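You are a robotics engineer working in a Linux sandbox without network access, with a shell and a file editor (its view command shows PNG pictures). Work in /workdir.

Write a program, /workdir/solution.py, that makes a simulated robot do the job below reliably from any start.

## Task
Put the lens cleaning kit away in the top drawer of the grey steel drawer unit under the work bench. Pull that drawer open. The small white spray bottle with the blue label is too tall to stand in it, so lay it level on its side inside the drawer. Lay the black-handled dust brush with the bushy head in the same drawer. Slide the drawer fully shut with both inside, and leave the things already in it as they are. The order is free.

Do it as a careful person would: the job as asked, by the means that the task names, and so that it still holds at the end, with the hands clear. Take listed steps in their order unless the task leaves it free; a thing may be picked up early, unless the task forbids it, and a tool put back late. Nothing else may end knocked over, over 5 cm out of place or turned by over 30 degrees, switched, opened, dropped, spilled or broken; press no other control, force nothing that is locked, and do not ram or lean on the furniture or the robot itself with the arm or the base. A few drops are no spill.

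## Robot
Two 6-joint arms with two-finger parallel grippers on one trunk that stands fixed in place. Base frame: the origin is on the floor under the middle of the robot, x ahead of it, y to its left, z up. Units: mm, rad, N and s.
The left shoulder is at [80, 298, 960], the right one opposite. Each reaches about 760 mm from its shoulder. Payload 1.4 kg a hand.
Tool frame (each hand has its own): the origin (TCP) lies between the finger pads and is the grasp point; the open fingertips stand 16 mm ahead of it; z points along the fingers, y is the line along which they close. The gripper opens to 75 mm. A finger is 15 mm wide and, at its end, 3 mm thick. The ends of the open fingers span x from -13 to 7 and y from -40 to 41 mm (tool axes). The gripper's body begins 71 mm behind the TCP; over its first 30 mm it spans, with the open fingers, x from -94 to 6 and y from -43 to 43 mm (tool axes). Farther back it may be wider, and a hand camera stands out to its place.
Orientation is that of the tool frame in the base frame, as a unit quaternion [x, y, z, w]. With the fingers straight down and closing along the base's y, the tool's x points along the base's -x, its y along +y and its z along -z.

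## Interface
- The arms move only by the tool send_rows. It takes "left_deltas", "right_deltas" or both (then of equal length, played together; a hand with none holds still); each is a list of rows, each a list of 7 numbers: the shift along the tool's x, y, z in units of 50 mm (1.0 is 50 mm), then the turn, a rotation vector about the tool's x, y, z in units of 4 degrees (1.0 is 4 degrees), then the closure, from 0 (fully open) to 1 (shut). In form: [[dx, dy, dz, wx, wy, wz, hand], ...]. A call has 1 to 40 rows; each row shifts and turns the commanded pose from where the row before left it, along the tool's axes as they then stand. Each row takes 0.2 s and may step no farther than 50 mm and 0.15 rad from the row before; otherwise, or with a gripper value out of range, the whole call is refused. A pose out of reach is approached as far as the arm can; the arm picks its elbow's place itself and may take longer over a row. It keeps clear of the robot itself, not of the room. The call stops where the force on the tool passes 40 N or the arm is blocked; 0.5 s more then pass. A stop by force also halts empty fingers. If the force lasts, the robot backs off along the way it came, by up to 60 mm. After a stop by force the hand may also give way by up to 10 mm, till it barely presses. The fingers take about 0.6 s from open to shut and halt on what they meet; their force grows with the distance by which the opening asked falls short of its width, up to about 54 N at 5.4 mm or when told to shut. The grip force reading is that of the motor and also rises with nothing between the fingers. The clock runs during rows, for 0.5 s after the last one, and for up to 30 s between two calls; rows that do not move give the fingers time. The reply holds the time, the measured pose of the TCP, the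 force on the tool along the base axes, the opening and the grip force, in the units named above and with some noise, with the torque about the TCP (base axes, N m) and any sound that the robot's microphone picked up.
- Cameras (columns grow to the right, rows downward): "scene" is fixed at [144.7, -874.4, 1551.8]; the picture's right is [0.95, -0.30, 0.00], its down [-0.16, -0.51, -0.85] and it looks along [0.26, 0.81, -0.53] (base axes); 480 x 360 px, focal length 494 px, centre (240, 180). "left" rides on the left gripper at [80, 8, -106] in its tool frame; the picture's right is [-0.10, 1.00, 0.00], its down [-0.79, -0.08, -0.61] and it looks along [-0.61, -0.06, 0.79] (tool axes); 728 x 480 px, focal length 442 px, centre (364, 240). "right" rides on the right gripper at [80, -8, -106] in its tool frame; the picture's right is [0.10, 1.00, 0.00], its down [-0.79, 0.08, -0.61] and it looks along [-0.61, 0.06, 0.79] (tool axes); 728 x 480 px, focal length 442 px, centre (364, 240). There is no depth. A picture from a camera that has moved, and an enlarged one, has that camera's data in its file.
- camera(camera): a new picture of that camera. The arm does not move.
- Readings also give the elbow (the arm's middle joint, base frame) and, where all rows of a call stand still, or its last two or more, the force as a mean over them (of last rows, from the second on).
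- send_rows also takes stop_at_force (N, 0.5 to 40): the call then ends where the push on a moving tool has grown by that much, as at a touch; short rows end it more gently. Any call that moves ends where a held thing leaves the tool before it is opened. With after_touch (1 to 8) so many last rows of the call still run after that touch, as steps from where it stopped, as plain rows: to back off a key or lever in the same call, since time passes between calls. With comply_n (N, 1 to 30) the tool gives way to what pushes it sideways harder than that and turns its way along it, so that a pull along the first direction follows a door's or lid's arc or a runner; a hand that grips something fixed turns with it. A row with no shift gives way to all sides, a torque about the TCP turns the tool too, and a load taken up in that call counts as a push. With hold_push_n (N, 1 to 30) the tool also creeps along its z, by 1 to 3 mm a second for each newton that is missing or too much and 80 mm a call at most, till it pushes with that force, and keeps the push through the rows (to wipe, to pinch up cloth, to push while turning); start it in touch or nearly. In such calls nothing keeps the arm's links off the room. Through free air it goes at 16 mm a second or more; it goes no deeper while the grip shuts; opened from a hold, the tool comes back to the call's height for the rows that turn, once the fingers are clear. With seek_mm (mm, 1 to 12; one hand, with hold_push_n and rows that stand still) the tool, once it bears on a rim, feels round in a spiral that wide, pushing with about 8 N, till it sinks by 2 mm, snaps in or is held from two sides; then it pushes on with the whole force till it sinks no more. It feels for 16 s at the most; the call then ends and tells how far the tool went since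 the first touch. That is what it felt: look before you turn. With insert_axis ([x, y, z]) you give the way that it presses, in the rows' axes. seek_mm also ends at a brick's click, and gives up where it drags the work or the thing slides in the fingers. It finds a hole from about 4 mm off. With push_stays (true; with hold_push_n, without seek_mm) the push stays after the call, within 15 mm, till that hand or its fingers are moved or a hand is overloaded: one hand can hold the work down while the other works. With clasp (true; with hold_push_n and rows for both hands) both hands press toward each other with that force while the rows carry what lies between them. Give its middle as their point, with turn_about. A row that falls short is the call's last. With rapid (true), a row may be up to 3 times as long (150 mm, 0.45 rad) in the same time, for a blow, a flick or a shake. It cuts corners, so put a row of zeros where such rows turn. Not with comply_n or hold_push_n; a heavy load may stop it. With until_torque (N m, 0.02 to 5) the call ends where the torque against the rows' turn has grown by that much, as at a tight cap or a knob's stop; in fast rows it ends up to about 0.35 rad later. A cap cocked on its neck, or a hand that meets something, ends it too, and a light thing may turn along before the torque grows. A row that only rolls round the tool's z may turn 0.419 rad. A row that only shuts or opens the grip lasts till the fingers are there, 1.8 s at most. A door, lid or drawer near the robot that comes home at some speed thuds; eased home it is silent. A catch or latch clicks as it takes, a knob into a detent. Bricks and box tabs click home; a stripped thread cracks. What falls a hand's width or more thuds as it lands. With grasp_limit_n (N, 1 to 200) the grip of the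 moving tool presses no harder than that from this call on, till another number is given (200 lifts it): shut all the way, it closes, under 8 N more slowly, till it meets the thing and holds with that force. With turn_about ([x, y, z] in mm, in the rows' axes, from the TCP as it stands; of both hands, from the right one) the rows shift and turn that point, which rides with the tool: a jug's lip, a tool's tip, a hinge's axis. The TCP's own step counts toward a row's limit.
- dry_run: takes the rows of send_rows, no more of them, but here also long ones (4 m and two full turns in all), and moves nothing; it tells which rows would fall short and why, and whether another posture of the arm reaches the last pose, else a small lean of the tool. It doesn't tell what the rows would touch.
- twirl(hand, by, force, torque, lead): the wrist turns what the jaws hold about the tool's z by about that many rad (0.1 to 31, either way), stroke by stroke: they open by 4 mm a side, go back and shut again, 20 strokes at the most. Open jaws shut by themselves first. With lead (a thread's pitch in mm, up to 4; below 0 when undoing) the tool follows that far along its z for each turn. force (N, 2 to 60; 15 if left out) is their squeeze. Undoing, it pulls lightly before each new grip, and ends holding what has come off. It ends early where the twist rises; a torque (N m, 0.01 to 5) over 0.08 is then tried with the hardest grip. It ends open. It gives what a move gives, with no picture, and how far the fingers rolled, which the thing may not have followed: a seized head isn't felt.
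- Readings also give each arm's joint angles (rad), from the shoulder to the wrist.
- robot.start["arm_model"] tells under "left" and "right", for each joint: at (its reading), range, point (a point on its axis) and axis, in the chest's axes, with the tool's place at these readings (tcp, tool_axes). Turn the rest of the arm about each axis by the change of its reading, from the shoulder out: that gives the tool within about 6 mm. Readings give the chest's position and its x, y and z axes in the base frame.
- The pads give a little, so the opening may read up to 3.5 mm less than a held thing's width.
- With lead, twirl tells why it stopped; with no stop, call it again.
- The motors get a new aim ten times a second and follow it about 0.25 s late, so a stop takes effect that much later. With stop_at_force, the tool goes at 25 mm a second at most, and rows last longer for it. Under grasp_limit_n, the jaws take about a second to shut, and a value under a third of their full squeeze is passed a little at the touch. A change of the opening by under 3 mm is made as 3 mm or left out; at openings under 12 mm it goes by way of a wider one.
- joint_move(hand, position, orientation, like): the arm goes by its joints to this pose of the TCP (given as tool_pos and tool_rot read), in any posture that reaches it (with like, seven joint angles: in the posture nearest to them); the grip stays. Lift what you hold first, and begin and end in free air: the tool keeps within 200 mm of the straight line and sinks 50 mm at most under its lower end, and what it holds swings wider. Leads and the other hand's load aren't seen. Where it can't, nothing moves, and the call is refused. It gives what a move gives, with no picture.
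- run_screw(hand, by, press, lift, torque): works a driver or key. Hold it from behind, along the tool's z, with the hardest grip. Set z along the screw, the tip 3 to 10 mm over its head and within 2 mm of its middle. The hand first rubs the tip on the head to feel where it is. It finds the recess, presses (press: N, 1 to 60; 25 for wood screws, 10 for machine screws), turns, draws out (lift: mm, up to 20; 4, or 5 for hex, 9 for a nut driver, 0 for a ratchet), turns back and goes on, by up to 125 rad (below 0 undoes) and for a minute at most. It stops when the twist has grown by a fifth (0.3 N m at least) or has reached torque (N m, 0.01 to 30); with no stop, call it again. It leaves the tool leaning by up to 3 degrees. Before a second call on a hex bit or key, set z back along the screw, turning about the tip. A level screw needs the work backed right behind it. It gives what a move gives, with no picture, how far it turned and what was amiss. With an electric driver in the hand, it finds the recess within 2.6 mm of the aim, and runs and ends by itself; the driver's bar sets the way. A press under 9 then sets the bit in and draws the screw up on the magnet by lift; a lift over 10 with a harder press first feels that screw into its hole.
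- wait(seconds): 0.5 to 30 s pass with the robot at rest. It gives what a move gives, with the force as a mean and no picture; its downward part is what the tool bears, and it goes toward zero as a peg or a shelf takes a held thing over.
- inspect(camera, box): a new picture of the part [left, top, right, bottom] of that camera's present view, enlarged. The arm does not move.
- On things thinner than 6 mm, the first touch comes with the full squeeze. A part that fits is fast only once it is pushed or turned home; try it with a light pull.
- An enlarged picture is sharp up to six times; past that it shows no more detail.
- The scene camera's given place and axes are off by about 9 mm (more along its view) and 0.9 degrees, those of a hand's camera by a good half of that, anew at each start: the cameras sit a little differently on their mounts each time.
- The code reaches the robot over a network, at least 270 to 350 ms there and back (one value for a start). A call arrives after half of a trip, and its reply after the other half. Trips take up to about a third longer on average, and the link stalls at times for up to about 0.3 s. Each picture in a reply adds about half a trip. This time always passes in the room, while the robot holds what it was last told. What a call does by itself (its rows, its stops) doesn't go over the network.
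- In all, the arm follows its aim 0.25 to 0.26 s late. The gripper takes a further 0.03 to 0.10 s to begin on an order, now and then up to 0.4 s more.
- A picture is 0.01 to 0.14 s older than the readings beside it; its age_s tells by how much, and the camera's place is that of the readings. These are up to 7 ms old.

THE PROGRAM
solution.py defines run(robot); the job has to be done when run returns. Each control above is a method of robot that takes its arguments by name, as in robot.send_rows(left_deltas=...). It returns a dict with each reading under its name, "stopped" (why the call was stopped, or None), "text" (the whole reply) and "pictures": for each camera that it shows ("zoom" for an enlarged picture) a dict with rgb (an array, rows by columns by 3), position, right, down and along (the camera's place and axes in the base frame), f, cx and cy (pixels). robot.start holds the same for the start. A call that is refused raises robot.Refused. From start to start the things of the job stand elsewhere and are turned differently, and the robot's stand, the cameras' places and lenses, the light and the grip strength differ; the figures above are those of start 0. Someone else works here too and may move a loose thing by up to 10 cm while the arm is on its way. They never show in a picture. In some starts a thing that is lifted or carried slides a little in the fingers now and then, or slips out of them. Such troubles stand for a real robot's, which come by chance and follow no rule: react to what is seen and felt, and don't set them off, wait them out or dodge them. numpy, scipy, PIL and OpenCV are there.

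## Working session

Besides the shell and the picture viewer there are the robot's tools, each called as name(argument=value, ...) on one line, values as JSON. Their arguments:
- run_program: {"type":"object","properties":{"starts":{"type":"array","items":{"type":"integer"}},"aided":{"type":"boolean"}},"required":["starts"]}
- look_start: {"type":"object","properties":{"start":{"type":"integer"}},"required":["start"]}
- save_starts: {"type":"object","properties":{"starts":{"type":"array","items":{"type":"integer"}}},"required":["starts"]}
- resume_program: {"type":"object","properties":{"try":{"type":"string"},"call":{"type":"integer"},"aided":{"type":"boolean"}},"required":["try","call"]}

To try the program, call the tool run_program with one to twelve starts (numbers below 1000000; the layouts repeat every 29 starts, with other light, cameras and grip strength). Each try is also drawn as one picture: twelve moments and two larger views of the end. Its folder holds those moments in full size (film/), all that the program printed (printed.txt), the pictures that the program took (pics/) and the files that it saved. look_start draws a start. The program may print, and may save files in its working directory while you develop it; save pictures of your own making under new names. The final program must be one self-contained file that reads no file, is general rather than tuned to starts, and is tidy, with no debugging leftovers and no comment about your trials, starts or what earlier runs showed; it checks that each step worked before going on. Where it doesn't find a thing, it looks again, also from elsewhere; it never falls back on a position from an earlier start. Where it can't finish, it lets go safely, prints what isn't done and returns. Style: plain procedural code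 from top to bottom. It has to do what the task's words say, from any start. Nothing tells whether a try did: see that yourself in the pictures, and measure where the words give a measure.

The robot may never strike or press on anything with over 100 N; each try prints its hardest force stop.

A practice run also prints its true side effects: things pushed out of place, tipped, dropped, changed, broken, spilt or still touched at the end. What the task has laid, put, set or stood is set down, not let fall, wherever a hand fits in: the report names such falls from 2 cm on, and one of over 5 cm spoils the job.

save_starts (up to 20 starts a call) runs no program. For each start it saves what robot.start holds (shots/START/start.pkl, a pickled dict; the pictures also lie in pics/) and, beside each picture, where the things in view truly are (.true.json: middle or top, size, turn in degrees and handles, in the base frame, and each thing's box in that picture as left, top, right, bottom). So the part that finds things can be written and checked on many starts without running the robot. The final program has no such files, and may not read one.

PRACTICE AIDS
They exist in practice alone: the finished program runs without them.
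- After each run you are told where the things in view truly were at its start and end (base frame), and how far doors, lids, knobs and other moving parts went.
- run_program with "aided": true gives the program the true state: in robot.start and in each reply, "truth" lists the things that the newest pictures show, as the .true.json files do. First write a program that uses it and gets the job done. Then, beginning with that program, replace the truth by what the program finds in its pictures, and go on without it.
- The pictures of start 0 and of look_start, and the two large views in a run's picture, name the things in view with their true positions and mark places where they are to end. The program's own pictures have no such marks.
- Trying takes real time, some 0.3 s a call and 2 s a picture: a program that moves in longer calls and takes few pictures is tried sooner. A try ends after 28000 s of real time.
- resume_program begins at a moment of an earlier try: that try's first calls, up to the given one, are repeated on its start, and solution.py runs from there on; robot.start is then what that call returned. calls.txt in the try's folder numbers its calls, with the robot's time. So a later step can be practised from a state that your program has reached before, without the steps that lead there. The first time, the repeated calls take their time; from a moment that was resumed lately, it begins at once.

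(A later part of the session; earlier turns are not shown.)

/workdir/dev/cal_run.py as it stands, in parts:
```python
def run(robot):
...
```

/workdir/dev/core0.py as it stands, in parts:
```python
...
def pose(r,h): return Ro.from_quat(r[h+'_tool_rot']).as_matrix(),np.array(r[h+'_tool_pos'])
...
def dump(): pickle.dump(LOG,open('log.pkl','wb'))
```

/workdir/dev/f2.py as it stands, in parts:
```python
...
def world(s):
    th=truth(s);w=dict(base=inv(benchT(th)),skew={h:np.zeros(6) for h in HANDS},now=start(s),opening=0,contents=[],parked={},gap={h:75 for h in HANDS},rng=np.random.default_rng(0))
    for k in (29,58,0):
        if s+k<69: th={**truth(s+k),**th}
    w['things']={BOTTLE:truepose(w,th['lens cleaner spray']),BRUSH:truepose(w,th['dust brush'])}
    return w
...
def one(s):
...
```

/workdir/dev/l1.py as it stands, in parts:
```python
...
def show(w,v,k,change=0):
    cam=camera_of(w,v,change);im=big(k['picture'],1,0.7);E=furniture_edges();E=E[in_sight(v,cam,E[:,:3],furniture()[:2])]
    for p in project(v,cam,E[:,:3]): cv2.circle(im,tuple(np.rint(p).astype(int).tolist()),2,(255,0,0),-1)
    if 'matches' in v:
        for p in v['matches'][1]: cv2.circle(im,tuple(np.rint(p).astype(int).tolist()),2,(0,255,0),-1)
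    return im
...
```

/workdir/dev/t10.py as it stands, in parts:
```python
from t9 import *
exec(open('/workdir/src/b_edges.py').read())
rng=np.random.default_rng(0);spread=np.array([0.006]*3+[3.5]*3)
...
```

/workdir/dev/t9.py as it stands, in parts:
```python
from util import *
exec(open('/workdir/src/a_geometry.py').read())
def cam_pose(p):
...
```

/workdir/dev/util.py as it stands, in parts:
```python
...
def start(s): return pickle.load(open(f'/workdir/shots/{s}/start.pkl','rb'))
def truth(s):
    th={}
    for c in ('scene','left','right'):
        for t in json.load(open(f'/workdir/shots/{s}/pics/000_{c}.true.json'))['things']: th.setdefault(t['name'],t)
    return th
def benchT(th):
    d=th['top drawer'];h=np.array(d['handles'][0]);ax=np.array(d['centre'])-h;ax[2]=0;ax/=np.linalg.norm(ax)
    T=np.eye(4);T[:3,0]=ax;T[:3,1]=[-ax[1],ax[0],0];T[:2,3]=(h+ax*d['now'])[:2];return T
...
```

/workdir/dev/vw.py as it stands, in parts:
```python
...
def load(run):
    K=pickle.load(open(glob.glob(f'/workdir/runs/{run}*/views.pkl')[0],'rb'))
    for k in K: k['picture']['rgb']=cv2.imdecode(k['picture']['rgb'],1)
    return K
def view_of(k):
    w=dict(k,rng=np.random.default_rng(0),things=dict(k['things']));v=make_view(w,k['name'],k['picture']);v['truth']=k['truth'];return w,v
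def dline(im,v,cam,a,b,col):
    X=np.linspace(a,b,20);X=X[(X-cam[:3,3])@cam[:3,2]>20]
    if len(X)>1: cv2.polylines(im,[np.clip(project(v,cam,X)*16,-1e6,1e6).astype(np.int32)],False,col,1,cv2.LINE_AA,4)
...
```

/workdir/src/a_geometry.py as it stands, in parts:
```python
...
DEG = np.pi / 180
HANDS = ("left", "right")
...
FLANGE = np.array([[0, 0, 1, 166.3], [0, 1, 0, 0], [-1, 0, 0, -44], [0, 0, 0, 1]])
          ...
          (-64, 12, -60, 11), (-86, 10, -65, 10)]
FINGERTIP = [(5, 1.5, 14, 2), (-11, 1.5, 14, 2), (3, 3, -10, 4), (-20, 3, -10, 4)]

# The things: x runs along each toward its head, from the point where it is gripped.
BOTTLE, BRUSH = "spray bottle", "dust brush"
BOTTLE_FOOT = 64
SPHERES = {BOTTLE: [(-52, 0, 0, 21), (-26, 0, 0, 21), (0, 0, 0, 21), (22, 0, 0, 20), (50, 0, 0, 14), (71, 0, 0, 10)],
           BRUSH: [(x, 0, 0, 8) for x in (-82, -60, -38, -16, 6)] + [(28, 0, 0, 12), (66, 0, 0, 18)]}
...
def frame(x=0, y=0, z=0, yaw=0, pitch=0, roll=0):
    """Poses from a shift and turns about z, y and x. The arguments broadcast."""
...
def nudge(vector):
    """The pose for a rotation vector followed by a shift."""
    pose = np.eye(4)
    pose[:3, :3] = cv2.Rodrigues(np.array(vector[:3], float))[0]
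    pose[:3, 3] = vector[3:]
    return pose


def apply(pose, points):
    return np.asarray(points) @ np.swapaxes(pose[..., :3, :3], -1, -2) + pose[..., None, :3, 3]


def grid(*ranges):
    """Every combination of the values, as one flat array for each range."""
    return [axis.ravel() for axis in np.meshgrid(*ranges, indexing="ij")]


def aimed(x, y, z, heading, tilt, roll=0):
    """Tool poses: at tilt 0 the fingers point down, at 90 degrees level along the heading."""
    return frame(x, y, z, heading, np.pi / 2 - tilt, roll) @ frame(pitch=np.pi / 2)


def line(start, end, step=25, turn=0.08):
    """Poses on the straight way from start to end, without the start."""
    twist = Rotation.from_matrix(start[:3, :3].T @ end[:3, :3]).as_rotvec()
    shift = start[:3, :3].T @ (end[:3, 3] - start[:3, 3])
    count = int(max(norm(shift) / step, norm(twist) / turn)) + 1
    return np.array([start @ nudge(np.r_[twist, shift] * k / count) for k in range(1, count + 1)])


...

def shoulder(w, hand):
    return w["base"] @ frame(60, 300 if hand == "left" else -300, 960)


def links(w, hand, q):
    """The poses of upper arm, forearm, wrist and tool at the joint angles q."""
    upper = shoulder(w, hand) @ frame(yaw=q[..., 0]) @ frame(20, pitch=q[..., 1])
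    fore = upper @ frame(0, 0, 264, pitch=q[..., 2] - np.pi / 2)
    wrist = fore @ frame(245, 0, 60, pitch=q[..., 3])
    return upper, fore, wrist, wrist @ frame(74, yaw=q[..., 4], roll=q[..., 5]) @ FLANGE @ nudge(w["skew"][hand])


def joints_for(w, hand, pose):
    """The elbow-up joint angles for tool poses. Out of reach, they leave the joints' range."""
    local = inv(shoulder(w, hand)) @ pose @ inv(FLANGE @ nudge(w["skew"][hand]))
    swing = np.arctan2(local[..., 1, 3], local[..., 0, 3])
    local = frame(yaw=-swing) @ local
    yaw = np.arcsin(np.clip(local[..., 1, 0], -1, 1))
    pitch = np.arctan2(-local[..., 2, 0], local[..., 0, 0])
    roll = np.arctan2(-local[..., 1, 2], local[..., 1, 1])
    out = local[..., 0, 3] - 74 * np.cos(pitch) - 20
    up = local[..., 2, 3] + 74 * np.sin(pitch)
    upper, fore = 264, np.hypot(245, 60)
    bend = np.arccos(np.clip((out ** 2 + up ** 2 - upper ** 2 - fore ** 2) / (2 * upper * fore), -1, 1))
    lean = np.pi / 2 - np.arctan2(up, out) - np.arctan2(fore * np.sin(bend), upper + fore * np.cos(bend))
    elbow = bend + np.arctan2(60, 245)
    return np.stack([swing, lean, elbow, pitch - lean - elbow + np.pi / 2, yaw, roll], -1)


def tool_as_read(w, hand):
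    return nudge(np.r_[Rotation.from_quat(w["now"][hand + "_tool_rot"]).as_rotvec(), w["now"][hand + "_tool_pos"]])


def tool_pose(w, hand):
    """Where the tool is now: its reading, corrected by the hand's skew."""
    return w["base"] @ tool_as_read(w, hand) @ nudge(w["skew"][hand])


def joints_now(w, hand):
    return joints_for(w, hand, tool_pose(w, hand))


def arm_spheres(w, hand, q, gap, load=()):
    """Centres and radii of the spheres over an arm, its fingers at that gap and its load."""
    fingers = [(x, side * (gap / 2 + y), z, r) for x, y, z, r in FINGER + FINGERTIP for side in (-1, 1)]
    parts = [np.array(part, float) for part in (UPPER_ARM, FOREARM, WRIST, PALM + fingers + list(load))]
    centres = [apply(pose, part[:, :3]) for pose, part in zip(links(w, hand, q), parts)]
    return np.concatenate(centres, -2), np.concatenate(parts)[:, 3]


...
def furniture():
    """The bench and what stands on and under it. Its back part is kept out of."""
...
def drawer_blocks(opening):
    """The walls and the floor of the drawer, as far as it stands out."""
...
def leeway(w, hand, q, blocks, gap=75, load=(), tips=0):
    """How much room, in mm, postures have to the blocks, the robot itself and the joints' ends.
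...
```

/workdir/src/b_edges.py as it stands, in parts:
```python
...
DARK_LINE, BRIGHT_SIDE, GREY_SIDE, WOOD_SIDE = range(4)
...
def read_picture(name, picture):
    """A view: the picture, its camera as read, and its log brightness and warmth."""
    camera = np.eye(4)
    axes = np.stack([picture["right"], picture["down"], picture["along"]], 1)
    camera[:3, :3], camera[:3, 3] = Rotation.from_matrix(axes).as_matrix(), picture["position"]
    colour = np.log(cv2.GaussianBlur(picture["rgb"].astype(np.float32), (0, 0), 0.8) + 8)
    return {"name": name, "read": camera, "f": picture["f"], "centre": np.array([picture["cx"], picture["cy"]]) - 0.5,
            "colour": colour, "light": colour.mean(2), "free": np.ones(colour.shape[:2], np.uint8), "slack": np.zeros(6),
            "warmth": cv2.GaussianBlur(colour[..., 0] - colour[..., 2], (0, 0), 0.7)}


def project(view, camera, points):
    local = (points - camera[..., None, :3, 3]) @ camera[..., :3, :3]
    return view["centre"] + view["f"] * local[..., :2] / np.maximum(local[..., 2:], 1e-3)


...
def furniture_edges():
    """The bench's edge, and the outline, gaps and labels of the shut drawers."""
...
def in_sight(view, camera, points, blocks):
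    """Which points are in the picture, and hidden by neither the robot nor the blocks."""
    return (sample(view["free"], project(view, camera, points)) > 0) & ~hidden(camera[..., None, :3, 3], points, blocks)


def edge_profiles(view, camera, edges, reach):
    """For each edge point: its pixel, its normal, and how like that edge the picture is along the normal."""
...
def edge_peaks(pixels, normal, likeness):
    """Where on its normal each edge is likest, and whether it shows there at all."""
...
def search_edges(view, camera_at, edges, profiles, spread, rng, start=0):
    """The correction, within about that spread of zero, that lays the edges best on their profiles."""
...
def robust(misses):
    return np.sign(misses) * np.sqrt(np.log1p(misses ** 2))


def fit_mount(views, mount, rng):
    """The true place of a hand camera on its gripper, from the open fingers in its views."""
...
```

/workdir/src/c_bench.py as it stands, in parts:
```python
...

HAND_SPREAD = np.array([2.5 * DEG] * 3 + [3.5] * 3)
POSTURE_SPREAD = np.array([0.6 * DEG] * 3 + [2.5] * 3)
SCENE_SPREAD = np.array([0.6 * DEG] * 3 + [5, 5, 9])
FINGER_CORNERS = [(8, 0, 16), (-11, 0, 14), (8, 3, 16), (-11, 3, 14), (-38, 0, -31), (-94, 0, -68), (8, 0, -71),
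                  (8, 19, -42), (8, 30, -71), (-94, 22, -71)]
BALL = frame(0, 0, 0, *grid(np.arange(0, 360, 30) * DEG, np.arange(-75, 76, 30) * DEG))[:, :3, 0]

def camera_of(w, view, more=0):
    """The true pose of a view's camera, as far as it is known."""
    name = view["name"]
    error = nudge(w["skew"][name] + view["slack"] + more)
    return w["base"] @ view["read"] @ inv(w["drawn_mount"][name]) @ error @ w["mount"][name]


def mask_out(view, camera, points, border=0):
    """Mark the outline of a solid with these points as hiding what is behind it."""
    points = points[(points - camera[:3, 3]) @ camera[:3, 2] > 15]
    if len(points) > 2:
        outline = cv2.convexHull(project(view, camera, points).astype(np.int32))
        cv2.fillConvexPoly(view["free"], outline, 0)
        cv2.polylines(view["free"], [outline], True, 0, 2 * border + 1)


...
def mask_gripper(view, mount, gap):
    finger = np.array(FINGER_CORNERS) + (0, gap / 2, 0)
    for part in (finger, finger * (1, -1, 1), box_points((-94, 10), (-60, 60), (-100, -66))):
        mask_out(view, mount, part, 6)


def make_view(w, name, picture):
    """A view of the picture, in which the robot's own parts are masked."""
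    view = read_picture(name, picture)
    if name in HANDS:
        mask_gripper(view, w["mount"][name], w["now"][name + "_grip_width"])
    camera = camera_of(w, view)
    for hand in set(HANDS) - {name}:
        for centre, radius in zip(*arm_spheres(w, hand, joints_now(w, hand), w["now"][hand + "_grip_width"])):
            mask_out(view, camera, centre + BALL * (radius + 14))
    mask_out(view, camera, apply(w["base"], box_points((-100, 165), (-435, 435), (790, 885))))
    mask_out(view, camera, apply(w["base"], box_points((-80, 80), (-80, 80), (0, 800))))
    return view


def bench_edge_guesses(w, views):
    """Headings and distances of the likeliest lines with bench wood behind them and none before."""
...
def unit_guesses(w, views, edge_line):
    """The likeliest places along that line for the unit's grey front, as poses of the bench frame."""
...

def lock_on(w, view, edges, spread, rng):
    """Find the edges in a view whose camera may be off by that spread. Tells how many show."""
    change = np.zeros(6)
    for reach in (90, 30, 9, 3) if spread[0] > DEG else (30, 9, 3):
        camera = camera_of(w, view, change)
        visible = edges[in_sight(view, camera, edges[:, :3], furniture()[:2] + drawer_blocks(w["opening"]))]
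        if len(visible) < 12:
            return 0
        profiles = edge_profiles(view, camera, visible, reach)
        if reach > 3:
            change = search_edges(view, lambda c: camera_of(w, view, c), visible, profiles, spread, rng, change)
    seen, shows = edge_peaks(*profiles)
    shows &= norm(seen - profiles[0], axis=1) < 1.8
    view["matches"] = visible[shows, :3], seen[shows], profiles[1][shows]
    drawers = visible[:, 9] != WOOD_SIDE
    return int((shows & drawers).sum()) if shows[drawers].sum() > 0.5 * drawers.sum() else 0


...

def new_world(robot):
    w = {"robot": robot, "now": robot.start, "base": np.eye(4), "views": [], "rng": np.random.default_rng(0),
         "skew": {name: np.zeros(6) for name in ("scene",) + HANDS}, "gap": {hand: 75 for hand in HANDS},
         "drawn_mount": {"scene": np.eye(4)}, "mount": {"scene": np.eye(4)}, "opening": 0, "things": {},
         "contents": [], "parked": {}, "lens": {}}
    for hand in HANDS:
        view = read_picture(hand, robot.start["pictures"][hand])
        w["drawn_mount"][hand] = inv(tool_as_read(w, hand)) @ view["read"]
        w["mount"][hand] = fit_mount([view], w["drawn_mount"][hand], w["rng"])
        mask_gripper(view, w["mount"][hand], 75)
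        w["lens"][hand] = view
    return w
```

```bash
cd /workdir && cp -r src dev/src_v1 && python3 - <<'EOF'
import re
p='src/a_geometry.py';s=open(p).read()
s=s.replace('''def shoulder(w, hand):
    return w["base"] @ frame(60, 300 if hand == "left" else -300, 960)


def links(w, hand, q):
    """The poses of upper arm, forearm, wrist and tool at the joint angles q."""
''','''def shoulder(w, hand):
    return w["base"] @ frame(*w["error"][hand][6:9]) @ frame(60, 300 if hand == "left" else -300, 960)


def links(w, hand, q):
    """The true poses of upper arm, forearm, wrist and tool when the joints read q."""
    q = q + w["error"][hand][:6]
''')
s=s.replace(' @ FLANGE @ nudge(w["skew"][hand])\n',' @ FLANGE\n').replace('inv(FLANGE @ nudge(w["skew"][hand]))','inv(FLANGE)')
s=s.replace('"""The elbow-up joint angles for tool poses.','"""The elbow-up joint readings for tool poses.')
s=s.replace('pitch - lean - elbow + np.pi / 2, yaw, roll], -1)','pitch - lean - elbow + np.pi / 2, yaw, roll], -1) - w["error"][hand][:6]')
a=s.index('def tool_pose(w, hand)');b=s.index('def arm_spheres')
s=s[:a]+'''def joints_now(w, hand):
    return joints_for(AS_READ, hand, tool_as_read(w, hand))


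def tool_pose(w, hand):
    return links(w, hand, joints_now(w, hand))[3]


'''+s[b:]
s=s.replace('''FINGERTIP = [(5, 1.5, 14, 2), (-11, 1.5, 14, 2), (3, 3, -10, 4), (-20, 3, -10, 4)]
''','''FINGERTIP = [(5, 1.5, 14, 2), (-11, 1.5, 14, 2), (3, 3, -10, 4), (-20, 3, -10, 4)]

# An arm's error is that of its six joints' zeros, of its shoulder's place, and of its camera's turn and place.
ARM_SPREAD = np.r_[np.array([0.6, 0.6, 0.6, 3, 1.5, 2.5]) * DEG, 15, 10, 8, [0.25 * DEG] * 3, 1.5, 2, 3]
AS_READ = {"base": np.eye(4), "error": {hand: np.zeros(15) for hand in HANDS}}
''')
open(p,'w').write(s)

p='src/c_bench.py';s=open(p).read()
s=s.replace('''HAND_SPREAD = np.array([2.5 * DEG] * 3 + [3.5] * 3)
POSTURE_SPREAD = np.array([0.6 * DEG] * 3 + [2.5] * 3)
SCENE_SPREAD = np.array([0.6 * DEG] * 3 + [5, 5, 9])
''','''SCENE_SPREAD = np.array([0.6 * DEG] * 3 + [5, 5, 9])
VIEW_SPREAD = np.array([0.2 * DEG] * 3 + [1.5] * 3)
''')
a=s.index('def camera_of');b=s.index('def mask_out')
s=s[:a]+'''def camera_of(w, view, more=0):
    """The true pose of a view's camera, as far as it is known."""
    name = view["name"]
    carrier = links(w, name, view["joints"])[3] if name in HANDS else w["base"] @ view["read"]
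    return carrier @ nudge(view["slack"] + more) @ w["mount"][name] @ nudge(w["error"][name][-6:])


'''+s[b:]
s=s.replace('''    if name in HANDS:
        mask_gripper(''','''    if name in HANDS:
        view["joints"] = joints_for(AS_READ, name, view["read"] @ inv(w["drawn_mount"][name]))
        mask_gripper(''')
a=s.index('def lock_on');b=s.index('def new_world')
s=s[:a]+'''def match_edges(w, view, edges, spread):
    """One search for the edges in a view. Tells how many points of the drawers show, and which edge points do where."""
    change = np.zeros(6)
    for reach in (90, 30, 9, 3) if spread[0] > DEG else (30, 9, 3):
        camera = camera_of(w, view, change)
        visible = edges[in_sight(view, camera, edges[:, :3], furniture()[:2] + drawer_blocks(w["opening"]))]
        if len(visible) < 12:
            return 0, None
        profiles = edge_profiles(view, camera, visible, reach)
        if reach > 3:
            change = search_edges(view, lambda c: camera_of(w, view, c), visible, profiles, spread, w["rng"], change)
    seen, shows = edge_peaks(*profiles)
    shows &= norm(seen - profiles[0], axis=1) < 1.8
    found = shows[visible[:, 9] != WOOD_SIDE]
    return found.sum() * (found.sum() > 0.5 * len(found)), (visible[shows, :3], seen[shows], profiles[1][shows])


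def lock_on(w, view, edges, turn, shift, tries):
    """Find the edges in a view whose camera may be off by that turn and shift. Tells how many show."""
    searches = [match_edges(w, view, edges, np.repeat((turn, shift), 3)) for _ in range(tries)]
    count, view["matches"] = max(searches, key=lambda search: search[0])
    return count


def adjust(w):
    """Fit the robot's stand and the errors of arms and cameras to the edges matched in all kept views.

    Tells how unlikely the errors are. At their starting postures, the tools are near to where they read.
    """
    views, base = w["views"], w["base"]
    spread = np.concatenate([(10, 10, DEG), SCENE_SPREAD, ARM_SPREAD, ARM_SPREAD] + [VIEW_SPREAD] * len(views))

    def unlikely(values):
        stand, scene, left, right, slacks = np.split(values * spread, (3, 9, 24, 39))
        w["base"] = frame(stand[0], stand[1], yaw=stand[2]) @ base
        w["error"] = {"scene": scene, "left": left, "right": right}
        for view, slack in zip(views, slacks.reshape(-1, 6)):
            view["slack"] = slack
        off = [(inv(w["base"]) @ links(w, hand, q)[3] - links(AS_READ, hand, q)[3])[:3, 3] for hand, q in w["home"].items()]
        return np.r_[values[:3] / 10, values[3:], ((np.array(off) + (0, 0, 3)) / (4, 7, 3)).ravel()]

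    def misses(values, weigh):
        parts = [unlikely(values)]
        for view in views:
            points, seen, normal = view["matches"]
            parts.append(weigh(((project(view, camera_of(w, view), points) - seen) * normal).sum(1)))
        return np.concatenate(parts)

    values = np.concatenate([(0, 0, 0)] + [w["error"][name] for name in ("scene",) + HANDS]
                            + [view["slack"] for view in views]) / spread
    for weigh in (np.array, robust):
        values = least_squares(misses, values, args=(weigh,), max_nfev=8).x
    return np.sum(unlikely(values)[3:] ** 2)


def find_furniture(w, views):
    """Set the bench frame from these views. Tells whether the drawer unit was seen for certain."""
    edges, best = furniture_edges(), (25, None)
    for edge_line in bench_edge_guesses(w, views):
        for place in unit_guesses(w, views, edge_line):
            trial = dict(w, base=inv(place) @ w["base"], views=[])
            counts = []
            for view in map(dict, views):
                count = lock_on(trial, view, edges, 2.5 * DEG, 35, 2)
                if count >= 28:
                    trial["views"].append(view)
                    counts.append(count)
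            if sum(counts) > best[0]:
                best = max(best, (sum(counts) - adjust(trial), trial), key=lambda one: one[0])
        if best[0] > 70:
            break
    w.update(best[1] or {})
    return best[1] is not None


'''+'''def new_world(robot):
    w = {"robot": robot, "now": robot.start, "base": np.eye(4), "rng": np.random.default_rng(0),
         "error": dict(AS_READ["error"], scene=np.zeros(6)), "mount": {"scene": np.eye(4)}, "drawn_mount": {},
         "lens": {}, "home": {}, "aim": {}, "gap": {}, "parked": {}, "views": [], "opening": 0, "things": {}, "contents": []}
    for hand in HANDS:
        view = read_picture(hand, robot.start["pictures"][hand])
        w["home"][hand], w["aim"][hand], w["gap"][hand] = joints_now(w, hand), tool_as_read(w, hand), 75
        w["drawn_mount"][hand] = inv(tool_as_read(w, hand)) @ view["read"]
        w["mount"][hand] = fit_mount([view], w["drawn_mount"][hand], w["rng"])
        mask_gripper(view, w["mount"][hand], 75)
        w["lens"][hand] = view
    return w
'''
open(p,'w').write(s)
EOF
cd dev && cat t11.py; sed -i "s/skew={h:np.zeros(6) for h in HANDS}/error=AS_READ['error']/" f2.py; nproc; python3 -c "
import numpy; numpy.show_config()" | grep -i -m3 blas
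```

```text
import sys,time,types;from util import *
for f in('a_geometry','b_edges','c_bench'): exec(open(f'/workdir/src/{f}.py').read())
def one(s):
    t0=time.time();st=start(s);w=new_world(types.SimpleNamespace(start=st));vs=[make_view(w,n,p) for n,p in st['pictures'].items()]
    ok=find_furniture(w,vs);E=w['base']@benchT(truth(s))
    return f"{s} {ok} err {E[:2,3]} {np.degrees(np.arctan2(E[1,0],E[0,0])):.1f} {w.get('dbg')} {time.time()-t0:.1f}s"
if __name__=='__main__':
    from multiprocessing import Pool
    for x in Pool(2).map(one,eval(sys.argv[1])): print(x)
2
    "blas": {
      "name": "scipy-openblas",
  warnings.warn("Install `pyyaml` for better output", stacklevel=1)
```

```bash
cd /workdir && python3 - <<'EOF'
p='src/c_bench.py';s=open(p).read()
a=s.index('def camera_of');b=s.index('def mask_out')
s=s[:a]+'''def camera_of(w, view, more=np.zeros(6)):
    """The true pose of a view's camera, as far as it is known, with its carrier nudged by `more`."""
    name = view["name"]
    carrier = links(w, name, view["joints"])[3] if name in HANDS else w["base"] @ view["read"]
    return carrier @ nudge(more) @ w["mount"][name] @ nudge(w["error"][name][-6:])


'''+s[b:]
a=s.index('def match_edges');b=s.index('def find_furniture')
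s=s[:a]+'''def match_edges(w, view, edges, spread):
    """One search for the edges in a view: how many points of the drawers show, the camera, and the matches."""
    change = np.zeros(6)
    for reach in (90, 30, 9, 3) if spread[0] > DEG else (30, 9, 3):
        camera = camera_of(w, view, change)
        visible = edges[in_sight(view, camera, edges[:, :3], furniture()[:2] + drawer_blocks(w["opening"]))]
        if len(visible) < 12:
            return 0, None, None
        profiles = edge_profiles(view, camera, visible, reach)
        if reach > 3:
            change = search_edges(view, lambda c: camera_of(w, view, c), visible, profiles, spread, w["rng"], change)
    seen, shows = edge_peaks(*profiles)
    shows &= norm(seen - profiles[0], axis=1) < 1.8
    found = shows[visible[:, 9] != WOOD_SIDE]
    return found.sum() * (found.sum() > 0.5 * len(found)), camera, (visible[shows, :3], seen[shows], profiles[1][shows])


def lock_on(w, view, edges, turn, shift, tries):
    """Measure a view's camera pose by the edges, if it is within about that turn and shift of the expected one.

    Tells how many points of the drawers show. The view gets the pose, and weights for deviations from it.
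    """
    spread = np.repeat((turn, shift), 3)
    count, camera, matches = max((match_edges(w, view, edges, spread) for _ in range(tries)), key=lambda one: one[0])
    if count < 28:
        return 0
    points, seen, normal = matches

    def misses(change):
        miss = ((project(view, camera @ nudge(change), points) - seen) * normal).sum(1)
        return np.r_[1.5 * robust(miss), change / spread / 3]

    fit = least_squares(misses, np.zeros(6), x_scale=spread)
    view["camera"] = camera @ nudge(fit.x)
    view["weights"] = np.linalg.cholesky(inv(inv(fit.jac.T @ fit.jac) + np.diag(VIEW_SPREAD ** 2))).T
    return count


def adjust(w):
    """Fit the robot's stand and the errors of arms and cameras to the measured views. Tells how unlikely the fit is.

    In their starting postures, the tools are within some millimetres of where they read.
    """
    base = w["base"]
    spread = np.r_[10, 10, DEG, SCENE_SPREAD, ARM_SPREAD, ARM_SPREAD]

    def misses(values):
        stand, scene, left, right = np.split(values * spread, (3, 9, 24))
        w["base"] = frame(stand[0], stand[1], yaw=stand[2]) @ base
        w["error"] = {"scene": scene, "left": left, "right": right}
        parts = [values[:3] / 10, values[3:]]
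        for hand, q in w["home"].items():
            off = (inv(w["base"]) @ links(w, hand, q)[3] - links(AS_READ, hand, q)[3])[:3, 3]
            parts.append((off + (0, 0, 3)) / (4, 7, 3))
        for view in w["views"]:
            miss = view["weights"] @ as_vector(inv(view["camera"]) @ camera_of(w, view))
            parts.append(miss / (1 + (miss @ miss / 40) ** 2) ** 0.125)
        return np.concatenate(parts)

    values = np.concatenate([(0, 0, 0)] + [w["error"][name] for name in ("scene",) + HANDS]) / spread
    return np.sum(misses(least_squares(misses, values, max_nfev=12, ftol=1e-3).x) ** 2)


'''+s[b:]
s=s.replace("if count >= 28:\n                    trial","if count:\n                    trial")
open(p,'w').write(s)
p='src/a_geometry.py';s=open(p).read()
s=s.replace('''def apply(pose''','''def as_vector(pose):
    return np.r_[cv2.Rodrigues(pose[:3, :3])[0].ravel(), pose[:3, 3]]


def apply(pose''')
s=s.replace('''    twist = Rotation.from_matrix(start[:3, :3].T @ end[:3, :3]).as_rotvec()
    shift = start[:3, :3].T @ (end[:3, 3] - start[:3, 3])
    count = int(max(norm(shift) / step, norm(twist) / turn)) + 1
    return np.array([start @ nudge(np.r_[twist, shift] * k / count) for k in range(1, count + 1)])''','''    change = as_vector(inv(start) @ end)
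    count = int(max(norm(change[3:]) / step, norm(change[:3]) / turn)) + 1
    return np.array([start @ nudge(change * k / count) for k in range(1, count + 1)])''')
open(p,'w').write(s)
p='src/b_edges.py';s=open(p).read()
s=s.replace(', "slack": np.zeros(6),',',')
open(p,'w').write(s)
EOF
cd dev && sed -i "s/{w.get('dbg')}/{[v['name'] for v in w['views']]}/" t11.py && export OMP_NUM_THREADS=1 && time python3 t11.py 'range(69)'
```

```text
0 True err [9.  5.3] -0.1 ['scene', 'left'] 4.7s
1 True err [-3.1 -1.9] 0.3 ['scene', 'right', 'left'] 5.2s
2 True err [-3.2 -2.1] -0.4 ['scene', 'right', 'left'] 4.2s
3 True err [ 2.4 -3.6] 0.0 ['scene', 'left'] 3.9s
4 True err [-2.5 -4.7] -0.2 ['right', 'left'] 3.1s
5 True err [ 3.3 -3.5] -0.3 ['scene', 'right', 'left'] 3.3s
6 True err [-2.1  1.3] 0.7 ['scene', 'right', 'left'] 3.8s
7 True err [-0.7 -2.9] 0.2 ['scene', 'right'] 2.6s
8 True err [-3.3  0.7] 0.5 ['scene', 'right'] 2.8s
9 True err [ 0.7 -2.3] 0.0 ['scene', 'right'] 4.5s
10 True err [0.6 6.8] 0.7 ['scene', 'right'] 4.2s
11 True err [0.  0.2] 0.6 ['right', 'left'] 4.9s
12 True err [ 1.6 -1.1] -0.2 ['scene', 'left'] 4.7s
13 True err [-1.1 -4.9] -0.5 ['scene', 'left'] 2.7s
14 True err [ 2.1 21.2] 3.0 ['right'] 3.4s
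15 True err [ 1.6 -7.7] -0.9 ['scene', 'left'] 3.9s
16 True err [-1.5  0.7] 0.5 ['scene', 'right'] 2.4s
17 True err [-0.7 -4.5] 0.1 ['right', 'left'] 3.9s
18 True err [ 4.  -2.4] 0.4 ['scene', 'left'] 3.3s
19 True err [2.1 3.1] 0.6 ['scene', 'right'] 4.0s
20 True err [ 3.  -5.2] -0.1 ['scene', 'right'] 3.0s
21 True err [3.4 0.9] 0.3 ['scene', 'right', 'left'] 3.3s
22 True err [ 3.7 -2.3] 0.1 ['scene', 'right'] 2.1s
23 True err [-7.8  3.6] -0.0 ['scene', 'left'] 2.5s
24 True err [-2.  -0.3] 0.1 ['scene', 'right'] 3.1s
25 True err [ 0.3 -0.8] -0.2 ['right', 'left'] 3.0s
26 True err [ 0.5 -2.6] -0.0 ['scene', 'right', 'left'] 3.1s
27 True err [ 0.6 -9.8] -0.5 ['scene', 'left'] 3.9s
28 True err [-3.2 26.8] 1.8 ['scene', 'right', 'left'] 4.0s
29 True err [-5.1  5.7] 3.4 ['right'] 3.2s
30 True err [-0.1 -1.3] 0.2 ['scene', 'right', 'left'] 3.2s
31 True err [-1.4  3.2] -0.1 ['scene', 'right', 'left'] 3.4s
32 True err [ 2.3 -1.6] -0.1 ['scene', 'left'] 2.2s
33 True err [-2.1 -3.8] -0.3 ['right', 'left'] 2.6s
34 True err [0.3 2.6] -0.0 ['right', 'left'] 3.2s
35 True err [ 0.9 -6.4] -0.2 ['scene', 'right', 'left'] 3.8s
36 True err [ 1.9 -0.5] -0.1 ['scene', 'right'] 2.7s
37 True err [-2.  -8.9] -1.8 ['right'] 3.3s
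38 True err [-3.9 -0.4] 0.2 ['scene', 'right'] 2.5s
39 True err [-0.5  2.5] 0.3 ['scene', 'right'] 3.0s
40 True err [ 2.  -1.4] -0.1 ['scene', 'right', 'left'] 3.1s
41 True err [-2.5 -9.9] -0.4 ['scene', 'left'] 3.0s
42 True err [-0.8 -2.7] 0.3 ['scene', 'left'] 2.9s
43 True err [2.9 3. ] -0.1 ['scene', 'right', 'left'] 3.2s
44 True err [-1.1 -3.3] -0.0 ['scene', 'left'] 3.1s
45 True err [-2.7  2.4] 0.4 ['scene', 'right'] 2.4s
46 True err [ -3.9 -14. ] -0.6 ['scene', 'left'] 3.1s
47 True err [ 2.5 -0.2] 0.4 ['scene', 'left'] 3.9s
48 True err [4.3 1.6] 0.8 ['scene', 'right'] 2.7s
49 True err [-1.1 -7.9] 0.1 ['scene', 'right'] 2.4s
50 True err [ 2.5 -1. ] -0.1 ['scene', 'right'] 3.1s
51 True err [12.3 -6.3] 0.1 ['scene', 'right'] 2.3s
52 True err [-5.6  1.3] -0.4 ['scene', 'left'] 2.4s
53 True err [4.7 1. ] -0.5 ['scene', 'right'] 2.6s
54 True err [ 0.8 -1.2] -0.2 ['right', 'left'] 3.3s
55 True err [-4.1 -7.8] 0.2 ['scene', 'right'] 3.6s
56 True err [ -3.4 -15.8] -1.0 ['left'] 3.1s
57 True err [1.5 4.5] 0.2 ['scene', 'left'] 3.1s
58 True err [ -3.3 -10.9] -0.1 ['scene', 'right'] 2.8s
59 True err [1.  4.6] 0.4 ['scene', 'right', 'left'] 3.8s
60 True err [-3.3 -0.5] 0.6 ['scene', 'right'] 2.6s
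61 True err [ 1.8 -1.7] -0.5 ['scene', 'left'] 3.0s
62 True err [-3.2 -4.6] -0.1 ['right', 'left'] 3.0s
63 True err [ -1.2 -10.1] -3.5 ['scene', 'right', 'left'] 3.6s
64 True err [ 0.2 -8.4] -0.2 ['scene', 'right', 'left'] 3.8s
65 True err [-1.2 -8.1] -1.0 ['scene', 'right'] 2.3s
66 True err [-3.4 -6.6] -1.3 ['right'] 3.3s
67 True err [-2.5 -3.5] -0.6 ['scene', 'right'] 2.8s
68 True err [12.  14.6] 0.0 ['scene'] 2.7s
real	1m56.461s
user	3m29.526s
sys	0m10.252s
```

```bash
cd /workdir/dev && cat > c6.py <<'EOF'
from vw import *
def calib(s,pick,true_base=False,verbose=False):
    st=start(s);w=new_world(types.SimpleNamespace(start=st));find_furniture(w,[make_view(w,n,p) for n,p in st['pictures'].items()])
    K=load(f'011_start{s}')[2:];E=furniture_edges();out=[]
    for h in HANDS:
        for i,k in enumerate([k for k in K if k['name']==h]):
            if i not in pick: continue
            w['now']=k['now'];v=make_view(w,h,k['picture']);n0=sum(x['name']==h for x in w['views'])
            n=lock_on(w,v,E,(2.5 if n0<2 else 1.1)*DEG,12,3)
            if n: w['views'].append(v);c=adjust(w)
            out.append((h[0],int(n),round(c) if n else None))
    if verbose: print(out)
    return w
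def work(w,h):
    x,y,z,hd,t=grid((-200,-50,100),(-150,0,150),(600,780),np.arange(-180,180,45)*DEG,(0,30*DEG,60*DEG));P=aimed(x,y,z,hd,t);q=joints_for(w,h,P)
    return q[leeway(w,h,q,furniture())>10]
def job(s):
    full=calib(s,range(20),verbose=True);E=full['base']@benchT(truth(s));o=f'{s} stand err {E[:2,3]} {E[1,0]/DEG:.1f}\n'
    for h in HANDS: o+=f"  {full['error'][h][:6]/DEG} {full['error'][h][6:9]}\n"
    pickle.dump({k:full[k] for k in('base','error','mount','drawn_mount')},open(f'full{s}.pkl','wb'))
    for pick in ((0,1),(2,3),(0,1,2),(3,4,5),(0,1,2,3),(4,5,6,7)):
        w=calib(s,pick);o+=f'  {pick} n={len(w["views"])}'
        for h in HANDS:
            q=work(full,h);A,B=links(full,h,q)[3],links(w,h,q)[3];d=A[:,:3,3]-B[:,:3,3]
            o+=f' | {np.sqrt((d**2).mean(0))} max {norm(d,axis=1).max():.1f} rot {Rotation.from_matrix((inv(A)@B)[:,:3,:3]).magnitude().mean()/DEG:.2f}'
        o+='\n'
    return o
if __name__=='__main__':
    from multiprocessing import Pool
    for o in Pool(2).map(job,(28,5,38)): print(o)
EOF
export OMP_NUM_THREADS=1; time python3 c6.py
```

```text
[('l', 128, 30), ('l', 77, 42), ('l', 117, 58), ('l', 65, 79), ('l', 107, 87), ('l', 91, 114), ('l', 80, 120), ('l', 103, 129), ('l', 83, 135), ('l', 80, 143), ('l', 63, 151), ('l', 97, 164), ('l', 85, 166), ('l', 77, 205), ('r', 82, 212), ('r', 106, 219), ('r', 97, 246), ('r', 93, 274), ('r', 106, 280), ('r', 97, 292), ('r', 43, 304), ('r', 94, 308), ('r', 110, 317), ('r', 88, 325), ('r', 101, 329), ('r', 108, 336), ('r', 91, 342), ('r', 113, 346)]
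[('l', 93, 7), ('l', 55, 12), ('l', 81, 17), ('l', 54, 31), ('l', 99, 42), ('l', 104, 47), ('l', 92, 51), ('l', 0, None), ('l', 59, 55), ('l', 81, 61), ('l', 76, 69), ('l', 43, 79), ('l', 67, 93), ('l', 101, 105), ('r', 94, 109), ('r', 61, 121), ('r', 101, 134), ('r', 107, 138), ('r', 131, 143), ('r', 59, 155), ('r', 114, 160), ('r', 87, 196), ('r', 100, 203), ('r', 98, 212), ('r', 125, 223), ('r', 75, 230), ('r', 108, 236), ('r', 110, 243)]
[('l', 92, 74), ('l', 110, 87), ('l', 87, 104), ('l', 102, 110), ('l', 124, 139), ('l', 115, 154), ('l', 117, 167), ('l', 84, 172), ('l', 59, 190), ('l', 94, 205), ('l', 93, 209), ('l', 67, 228), ('l', 97, 236), ('l', 84, 250), ('r', 49, 412), ('r', 104, 442), ('r', 90, 492), ('r', 84, 506), ('r', 81, 514), ('r', 80, 518), ('r', 56, 526), ('r', 54, 547), ('r', 88, 574), ('r', 78, 587), ('r', 67, 592), ('r', 103, 606), ('r', 83, 616), ('r', 0, None)]
28 stand err [-2.8  3.9] 0.5
  [-0.2 -0.5  0.4  2.5  0.7  1.5] [10.  -2.3 -2.8]
  [-0.6  0.7  0.8  4.4 -0.8 -4. ] [14.1  1.   1.7]
  (0, 1) n=7 | [4.7 1.9 0.7] max 6.4 rot 0.60 | [3.1 7.6 3.4] max 11.5 rot 1.09
  (2, 3) n=7 | [2.1 1.7 4.4] max 7.6 rot 0.38 | [1.6 0.5 4.6] max 6.3 rot 0.41
  (0, 1, 2) n=9 | [1.6 1.5 0.6] max 2.7 rot 0.16 | [0.8 4.4 0.6] max 6.1 rot 0.49
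  (3, 4, 5) n=8 | [2.3 0.7 3.8] max 5.0 rot 0.18 | [3.6 5.4 4.2] max 9.9 rot 0.83
  (0, 1, 2, 3) n=11 | [1.5 1.5 1.1] max 3.2 rot 0.28 | [0.4 1.8 0.7] max 3.3 rot 0.22
  (4, 5, 6, 7) n=11 | [1.5 0.8 2.8] max 4.3 rot 0.44 | [0.4 2.  2.2] max 4.1 rot 0.25

5 stand err [ 0.4 -2.6] -0.1
  [ 0.3 -0.1  0.9  3.3  1.2 -1.2] [18.  -2.3 -4.4]
  [ 0.3 -0.5  0.4 -1.7 -0.5 -0.4] [-8.2 -1.2  0.2]
  (0, 1) n=7 | [1.8 3.  2.3] max 6.0 rot 0.33 | [2.2 0.7 3.5] max 5.0 rot 0.36
  (2, 3) n=7 | [0.9 2.1 1.7] max 5.5 rot 0.46 | [3.5 6.1 1.2] max 9.3 rot 0.47
  (0, 1, 2) n=9 | [2.6 2.6 2.7] max 5.9 rot 0.17 | [2.7 0.6 0.5] max 3.3 rot 0.39
  (3, 4, 5) n=9 | [0.3 0.5 1.4] max 2.2 rot 0.15 | [1.5 4.5 2.7] max 7.2 rot 0.10
  (0, 1, 2, 3) n=11 | [2.  0.5 2.9] max 4.9 rot 0.10 | [1.2 0.7 0.7] max 1.9 rot 0.31
  (4, 5, 6, 7) n=11 | [1.5 0.9 0.7] max 3.5 rot 0.15 | [2.  0.4 1.6] max 3.9 rot 0.21

38 stand err [-3.   1.8] 0.2
  [0.2 0.2 0.3 0.4 2.  0.6] [ 3.9 -1.8 -1.9]
  [-0.6 -0.5  0.5 -0.2  1.3 -1.5] [ 3.3  0.2 -2.8]
  (0, 1) n=6 | [1.1 1.4 2.5] max 5.5 rot 0.90 | [0.9 1.  1.9] max 4.0 rot 0.40
  (2, 3) n=6 | [0.4 0.8 1. ] max 1.9 rot 0.42 | [1.1 1.3 1. ] max 4.0 rot 0.43
  (0, 1, 2) n=8 | [1.7 0.8 1.3] max 3.1 rot 0.21 | [0.7 0.6 1.4] max 3.0 rot 0.33
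  (3, 4, 5) n=8 | [1.6 0.3 0.5] max 2.2 rot 0.30 | [0.7 0.3 0.5] max 2.2 rot 0.21
  (0, 1, 2, 3) n=10 | [1.3 0.3 0.3] max 1.5 rot 0.11 | [0.5 0.6 0.7] max 2.2 rot 0.34
  (4, 5, 6, 7) n=9 | [0.3 0.9 1.2] max 3.1 rot 0.17 | [1.3 0.6 1.4] max 2.6 rot 0.21

real	2m21.616s
user	3m37.860s
sys	0m3.917s
```

```bash
cd /workdir/dev && python3 - <<'EOF'
s=open('vw.py').read()
s=s.replace("""    for k in K: k['picture']['rgb']=cv2.imdecode(k['picture']['rgb'],1)
""","""    for k in K:
        k['picture']['rgb']=cv2.imdecode(k['picture']['rgb'],1)
        if 'error' not in k:
            f='/workdir/dev/full%s.pkl'%run.split('start')[1]
            k.update(pickle.load(open(f,'rb')) if os.path.exists(f) else dict(error=dict(AS_READ['error'],scene=np.zeros(6))))
""")
open('vw.py','w').write(s)
EOF
grep -n "view" ../runs/010_start28/log.txt | grep -v drawer | head -30; python3 -c "
from vw import *
for r in ('010_start28','010_start5'): print([(i,k['name'],k['now'][k['name']+'_grip_width'] if k['name']!='scene' else '') for i,k in enumerate(load(r))])"; python3 vw.py 2 010_start28:5,6,9,10,11,12
```

```text
[(0, 'left', 75.1), (1, 'left', 75.1), (2, 'right', 75.1), (3, 'right', 75.1), (4, 'scene', ''), (5, 'left', 75.1), (6, 'left', 75.1), (7, 'left', 74.7), (8, 'scene', ''), (9, 'right', 75.1), (10, 'right', 75.1), (11, 'right', 0.0), (12, 'right', 0.0), (13, 'right', 0.0), (14, 'right', 0.0), (15, 'right', 0.0), (16, 'right', 75.1), (17, 'right', 75.1), (18, 'right', 43.3), (19, 'right', 13.3), (20, 'right', 13.3), (21, 'right', 13.3), (22, 'right', 13.3), (23, 'right', 13.3), (24, 'right', 75.1), (25, 'right', 75.1), (26, 'scene', ''), (27, 'left', 74.7)]
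[(0, 'left', 74.9), (1, 'left', 74.9), (2, 'right', 74.9), (3, 'right', 74.9), (4, 'scene', ''), (5, 'right', 74.9), (6, 'right', 74.9), (7, 'left', 74.9), (8, 'scene', ''), (9, 'left', 74.9), (10, 'left', 74.9), (11, 'left', 38.6), (12, 'left', 38.6), (13, 'left', 38.3), (14, 'left', 38.3), (15, 'left', 38.3), (16, 'left', 74.9), (17, 'right', 74.9), (18, 'right', 43.9), (19, 'right', 0.0), (20, 'right', 0.0), (21, 'right', 0.0), (22, 'right', 0.0), (23, 'right', 0.0), (24, 'right', 74.9), (25, 'right', 74.9), (26, 'scene', ''), (27, 'left', 74.9)]grep: ../runs/010_start28/log.txt: No such file or directory
```

View /workdir/dev/a.png

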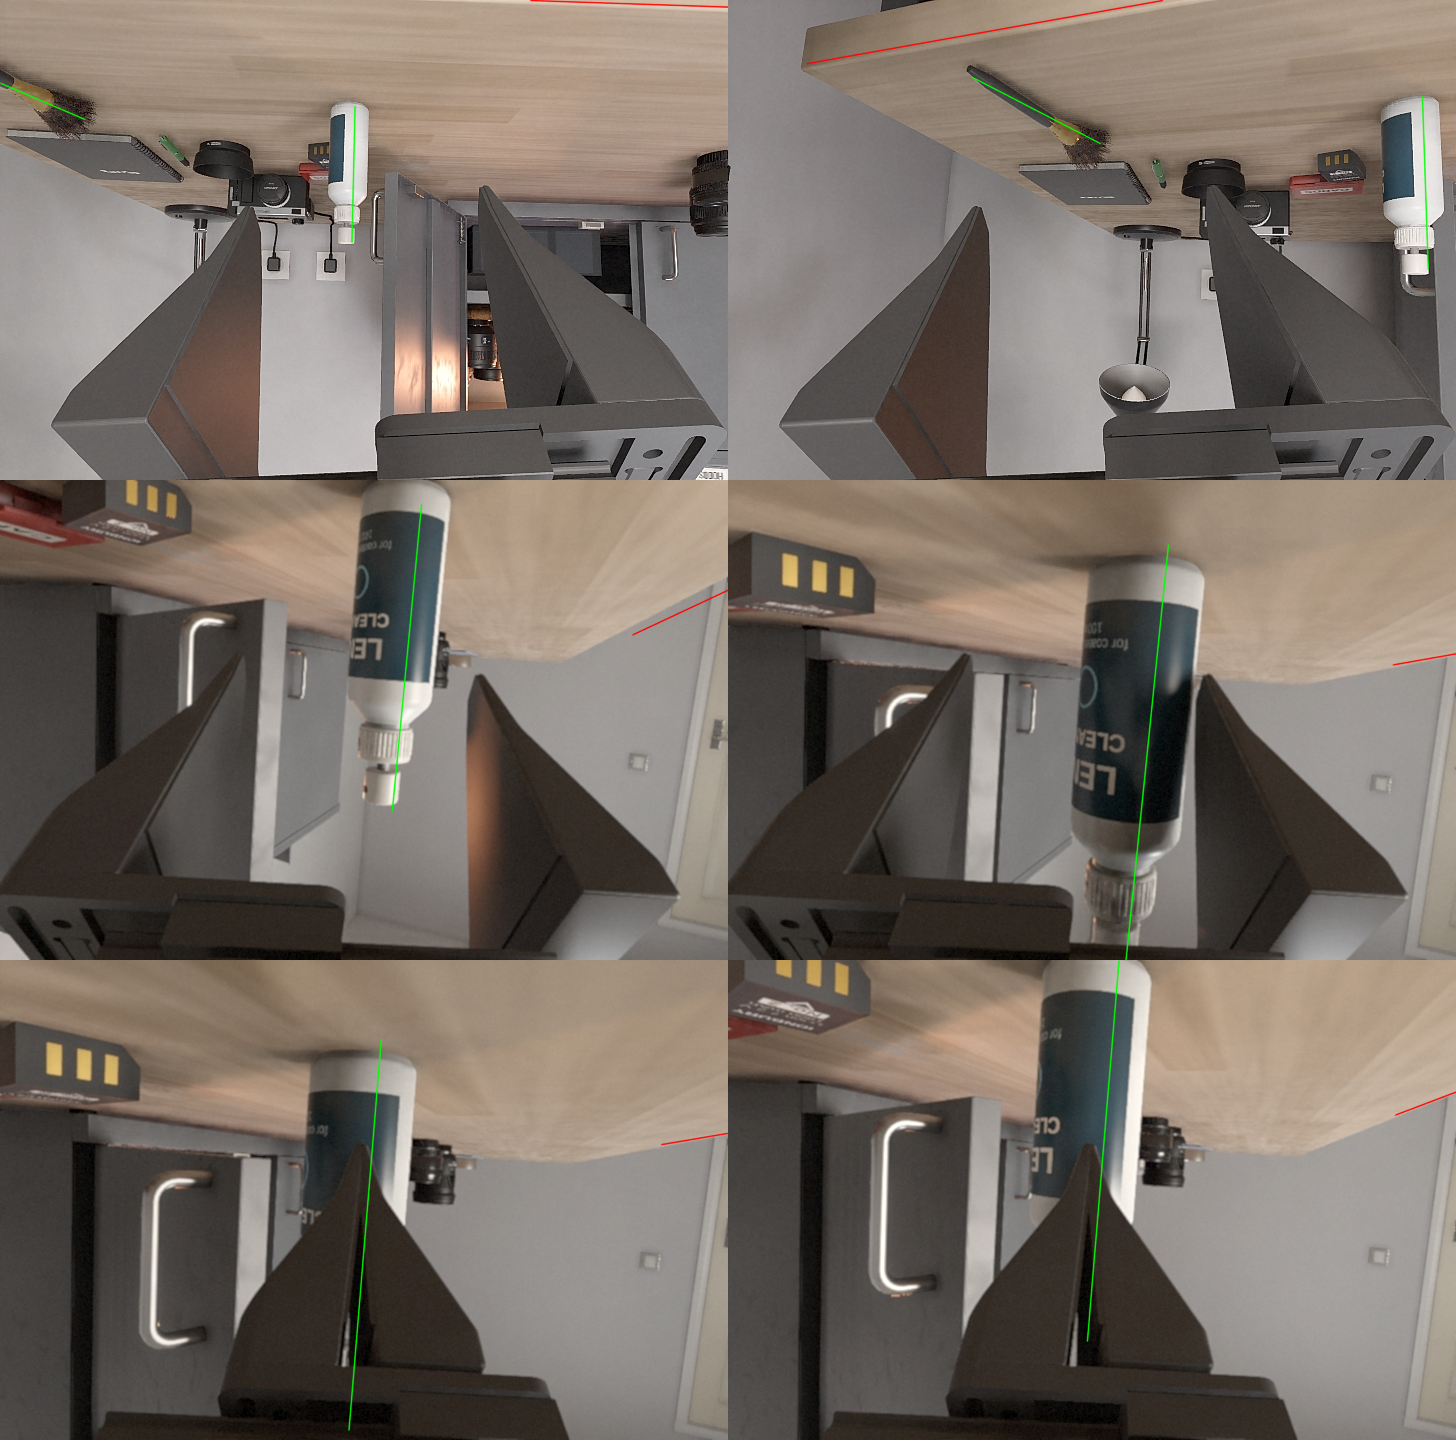

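```bash
cd /workdir/dev && python3 vw.py 2 010_start28:7,17,20,24 010_start5:7,13,15,16
```

```text
(no output)
```

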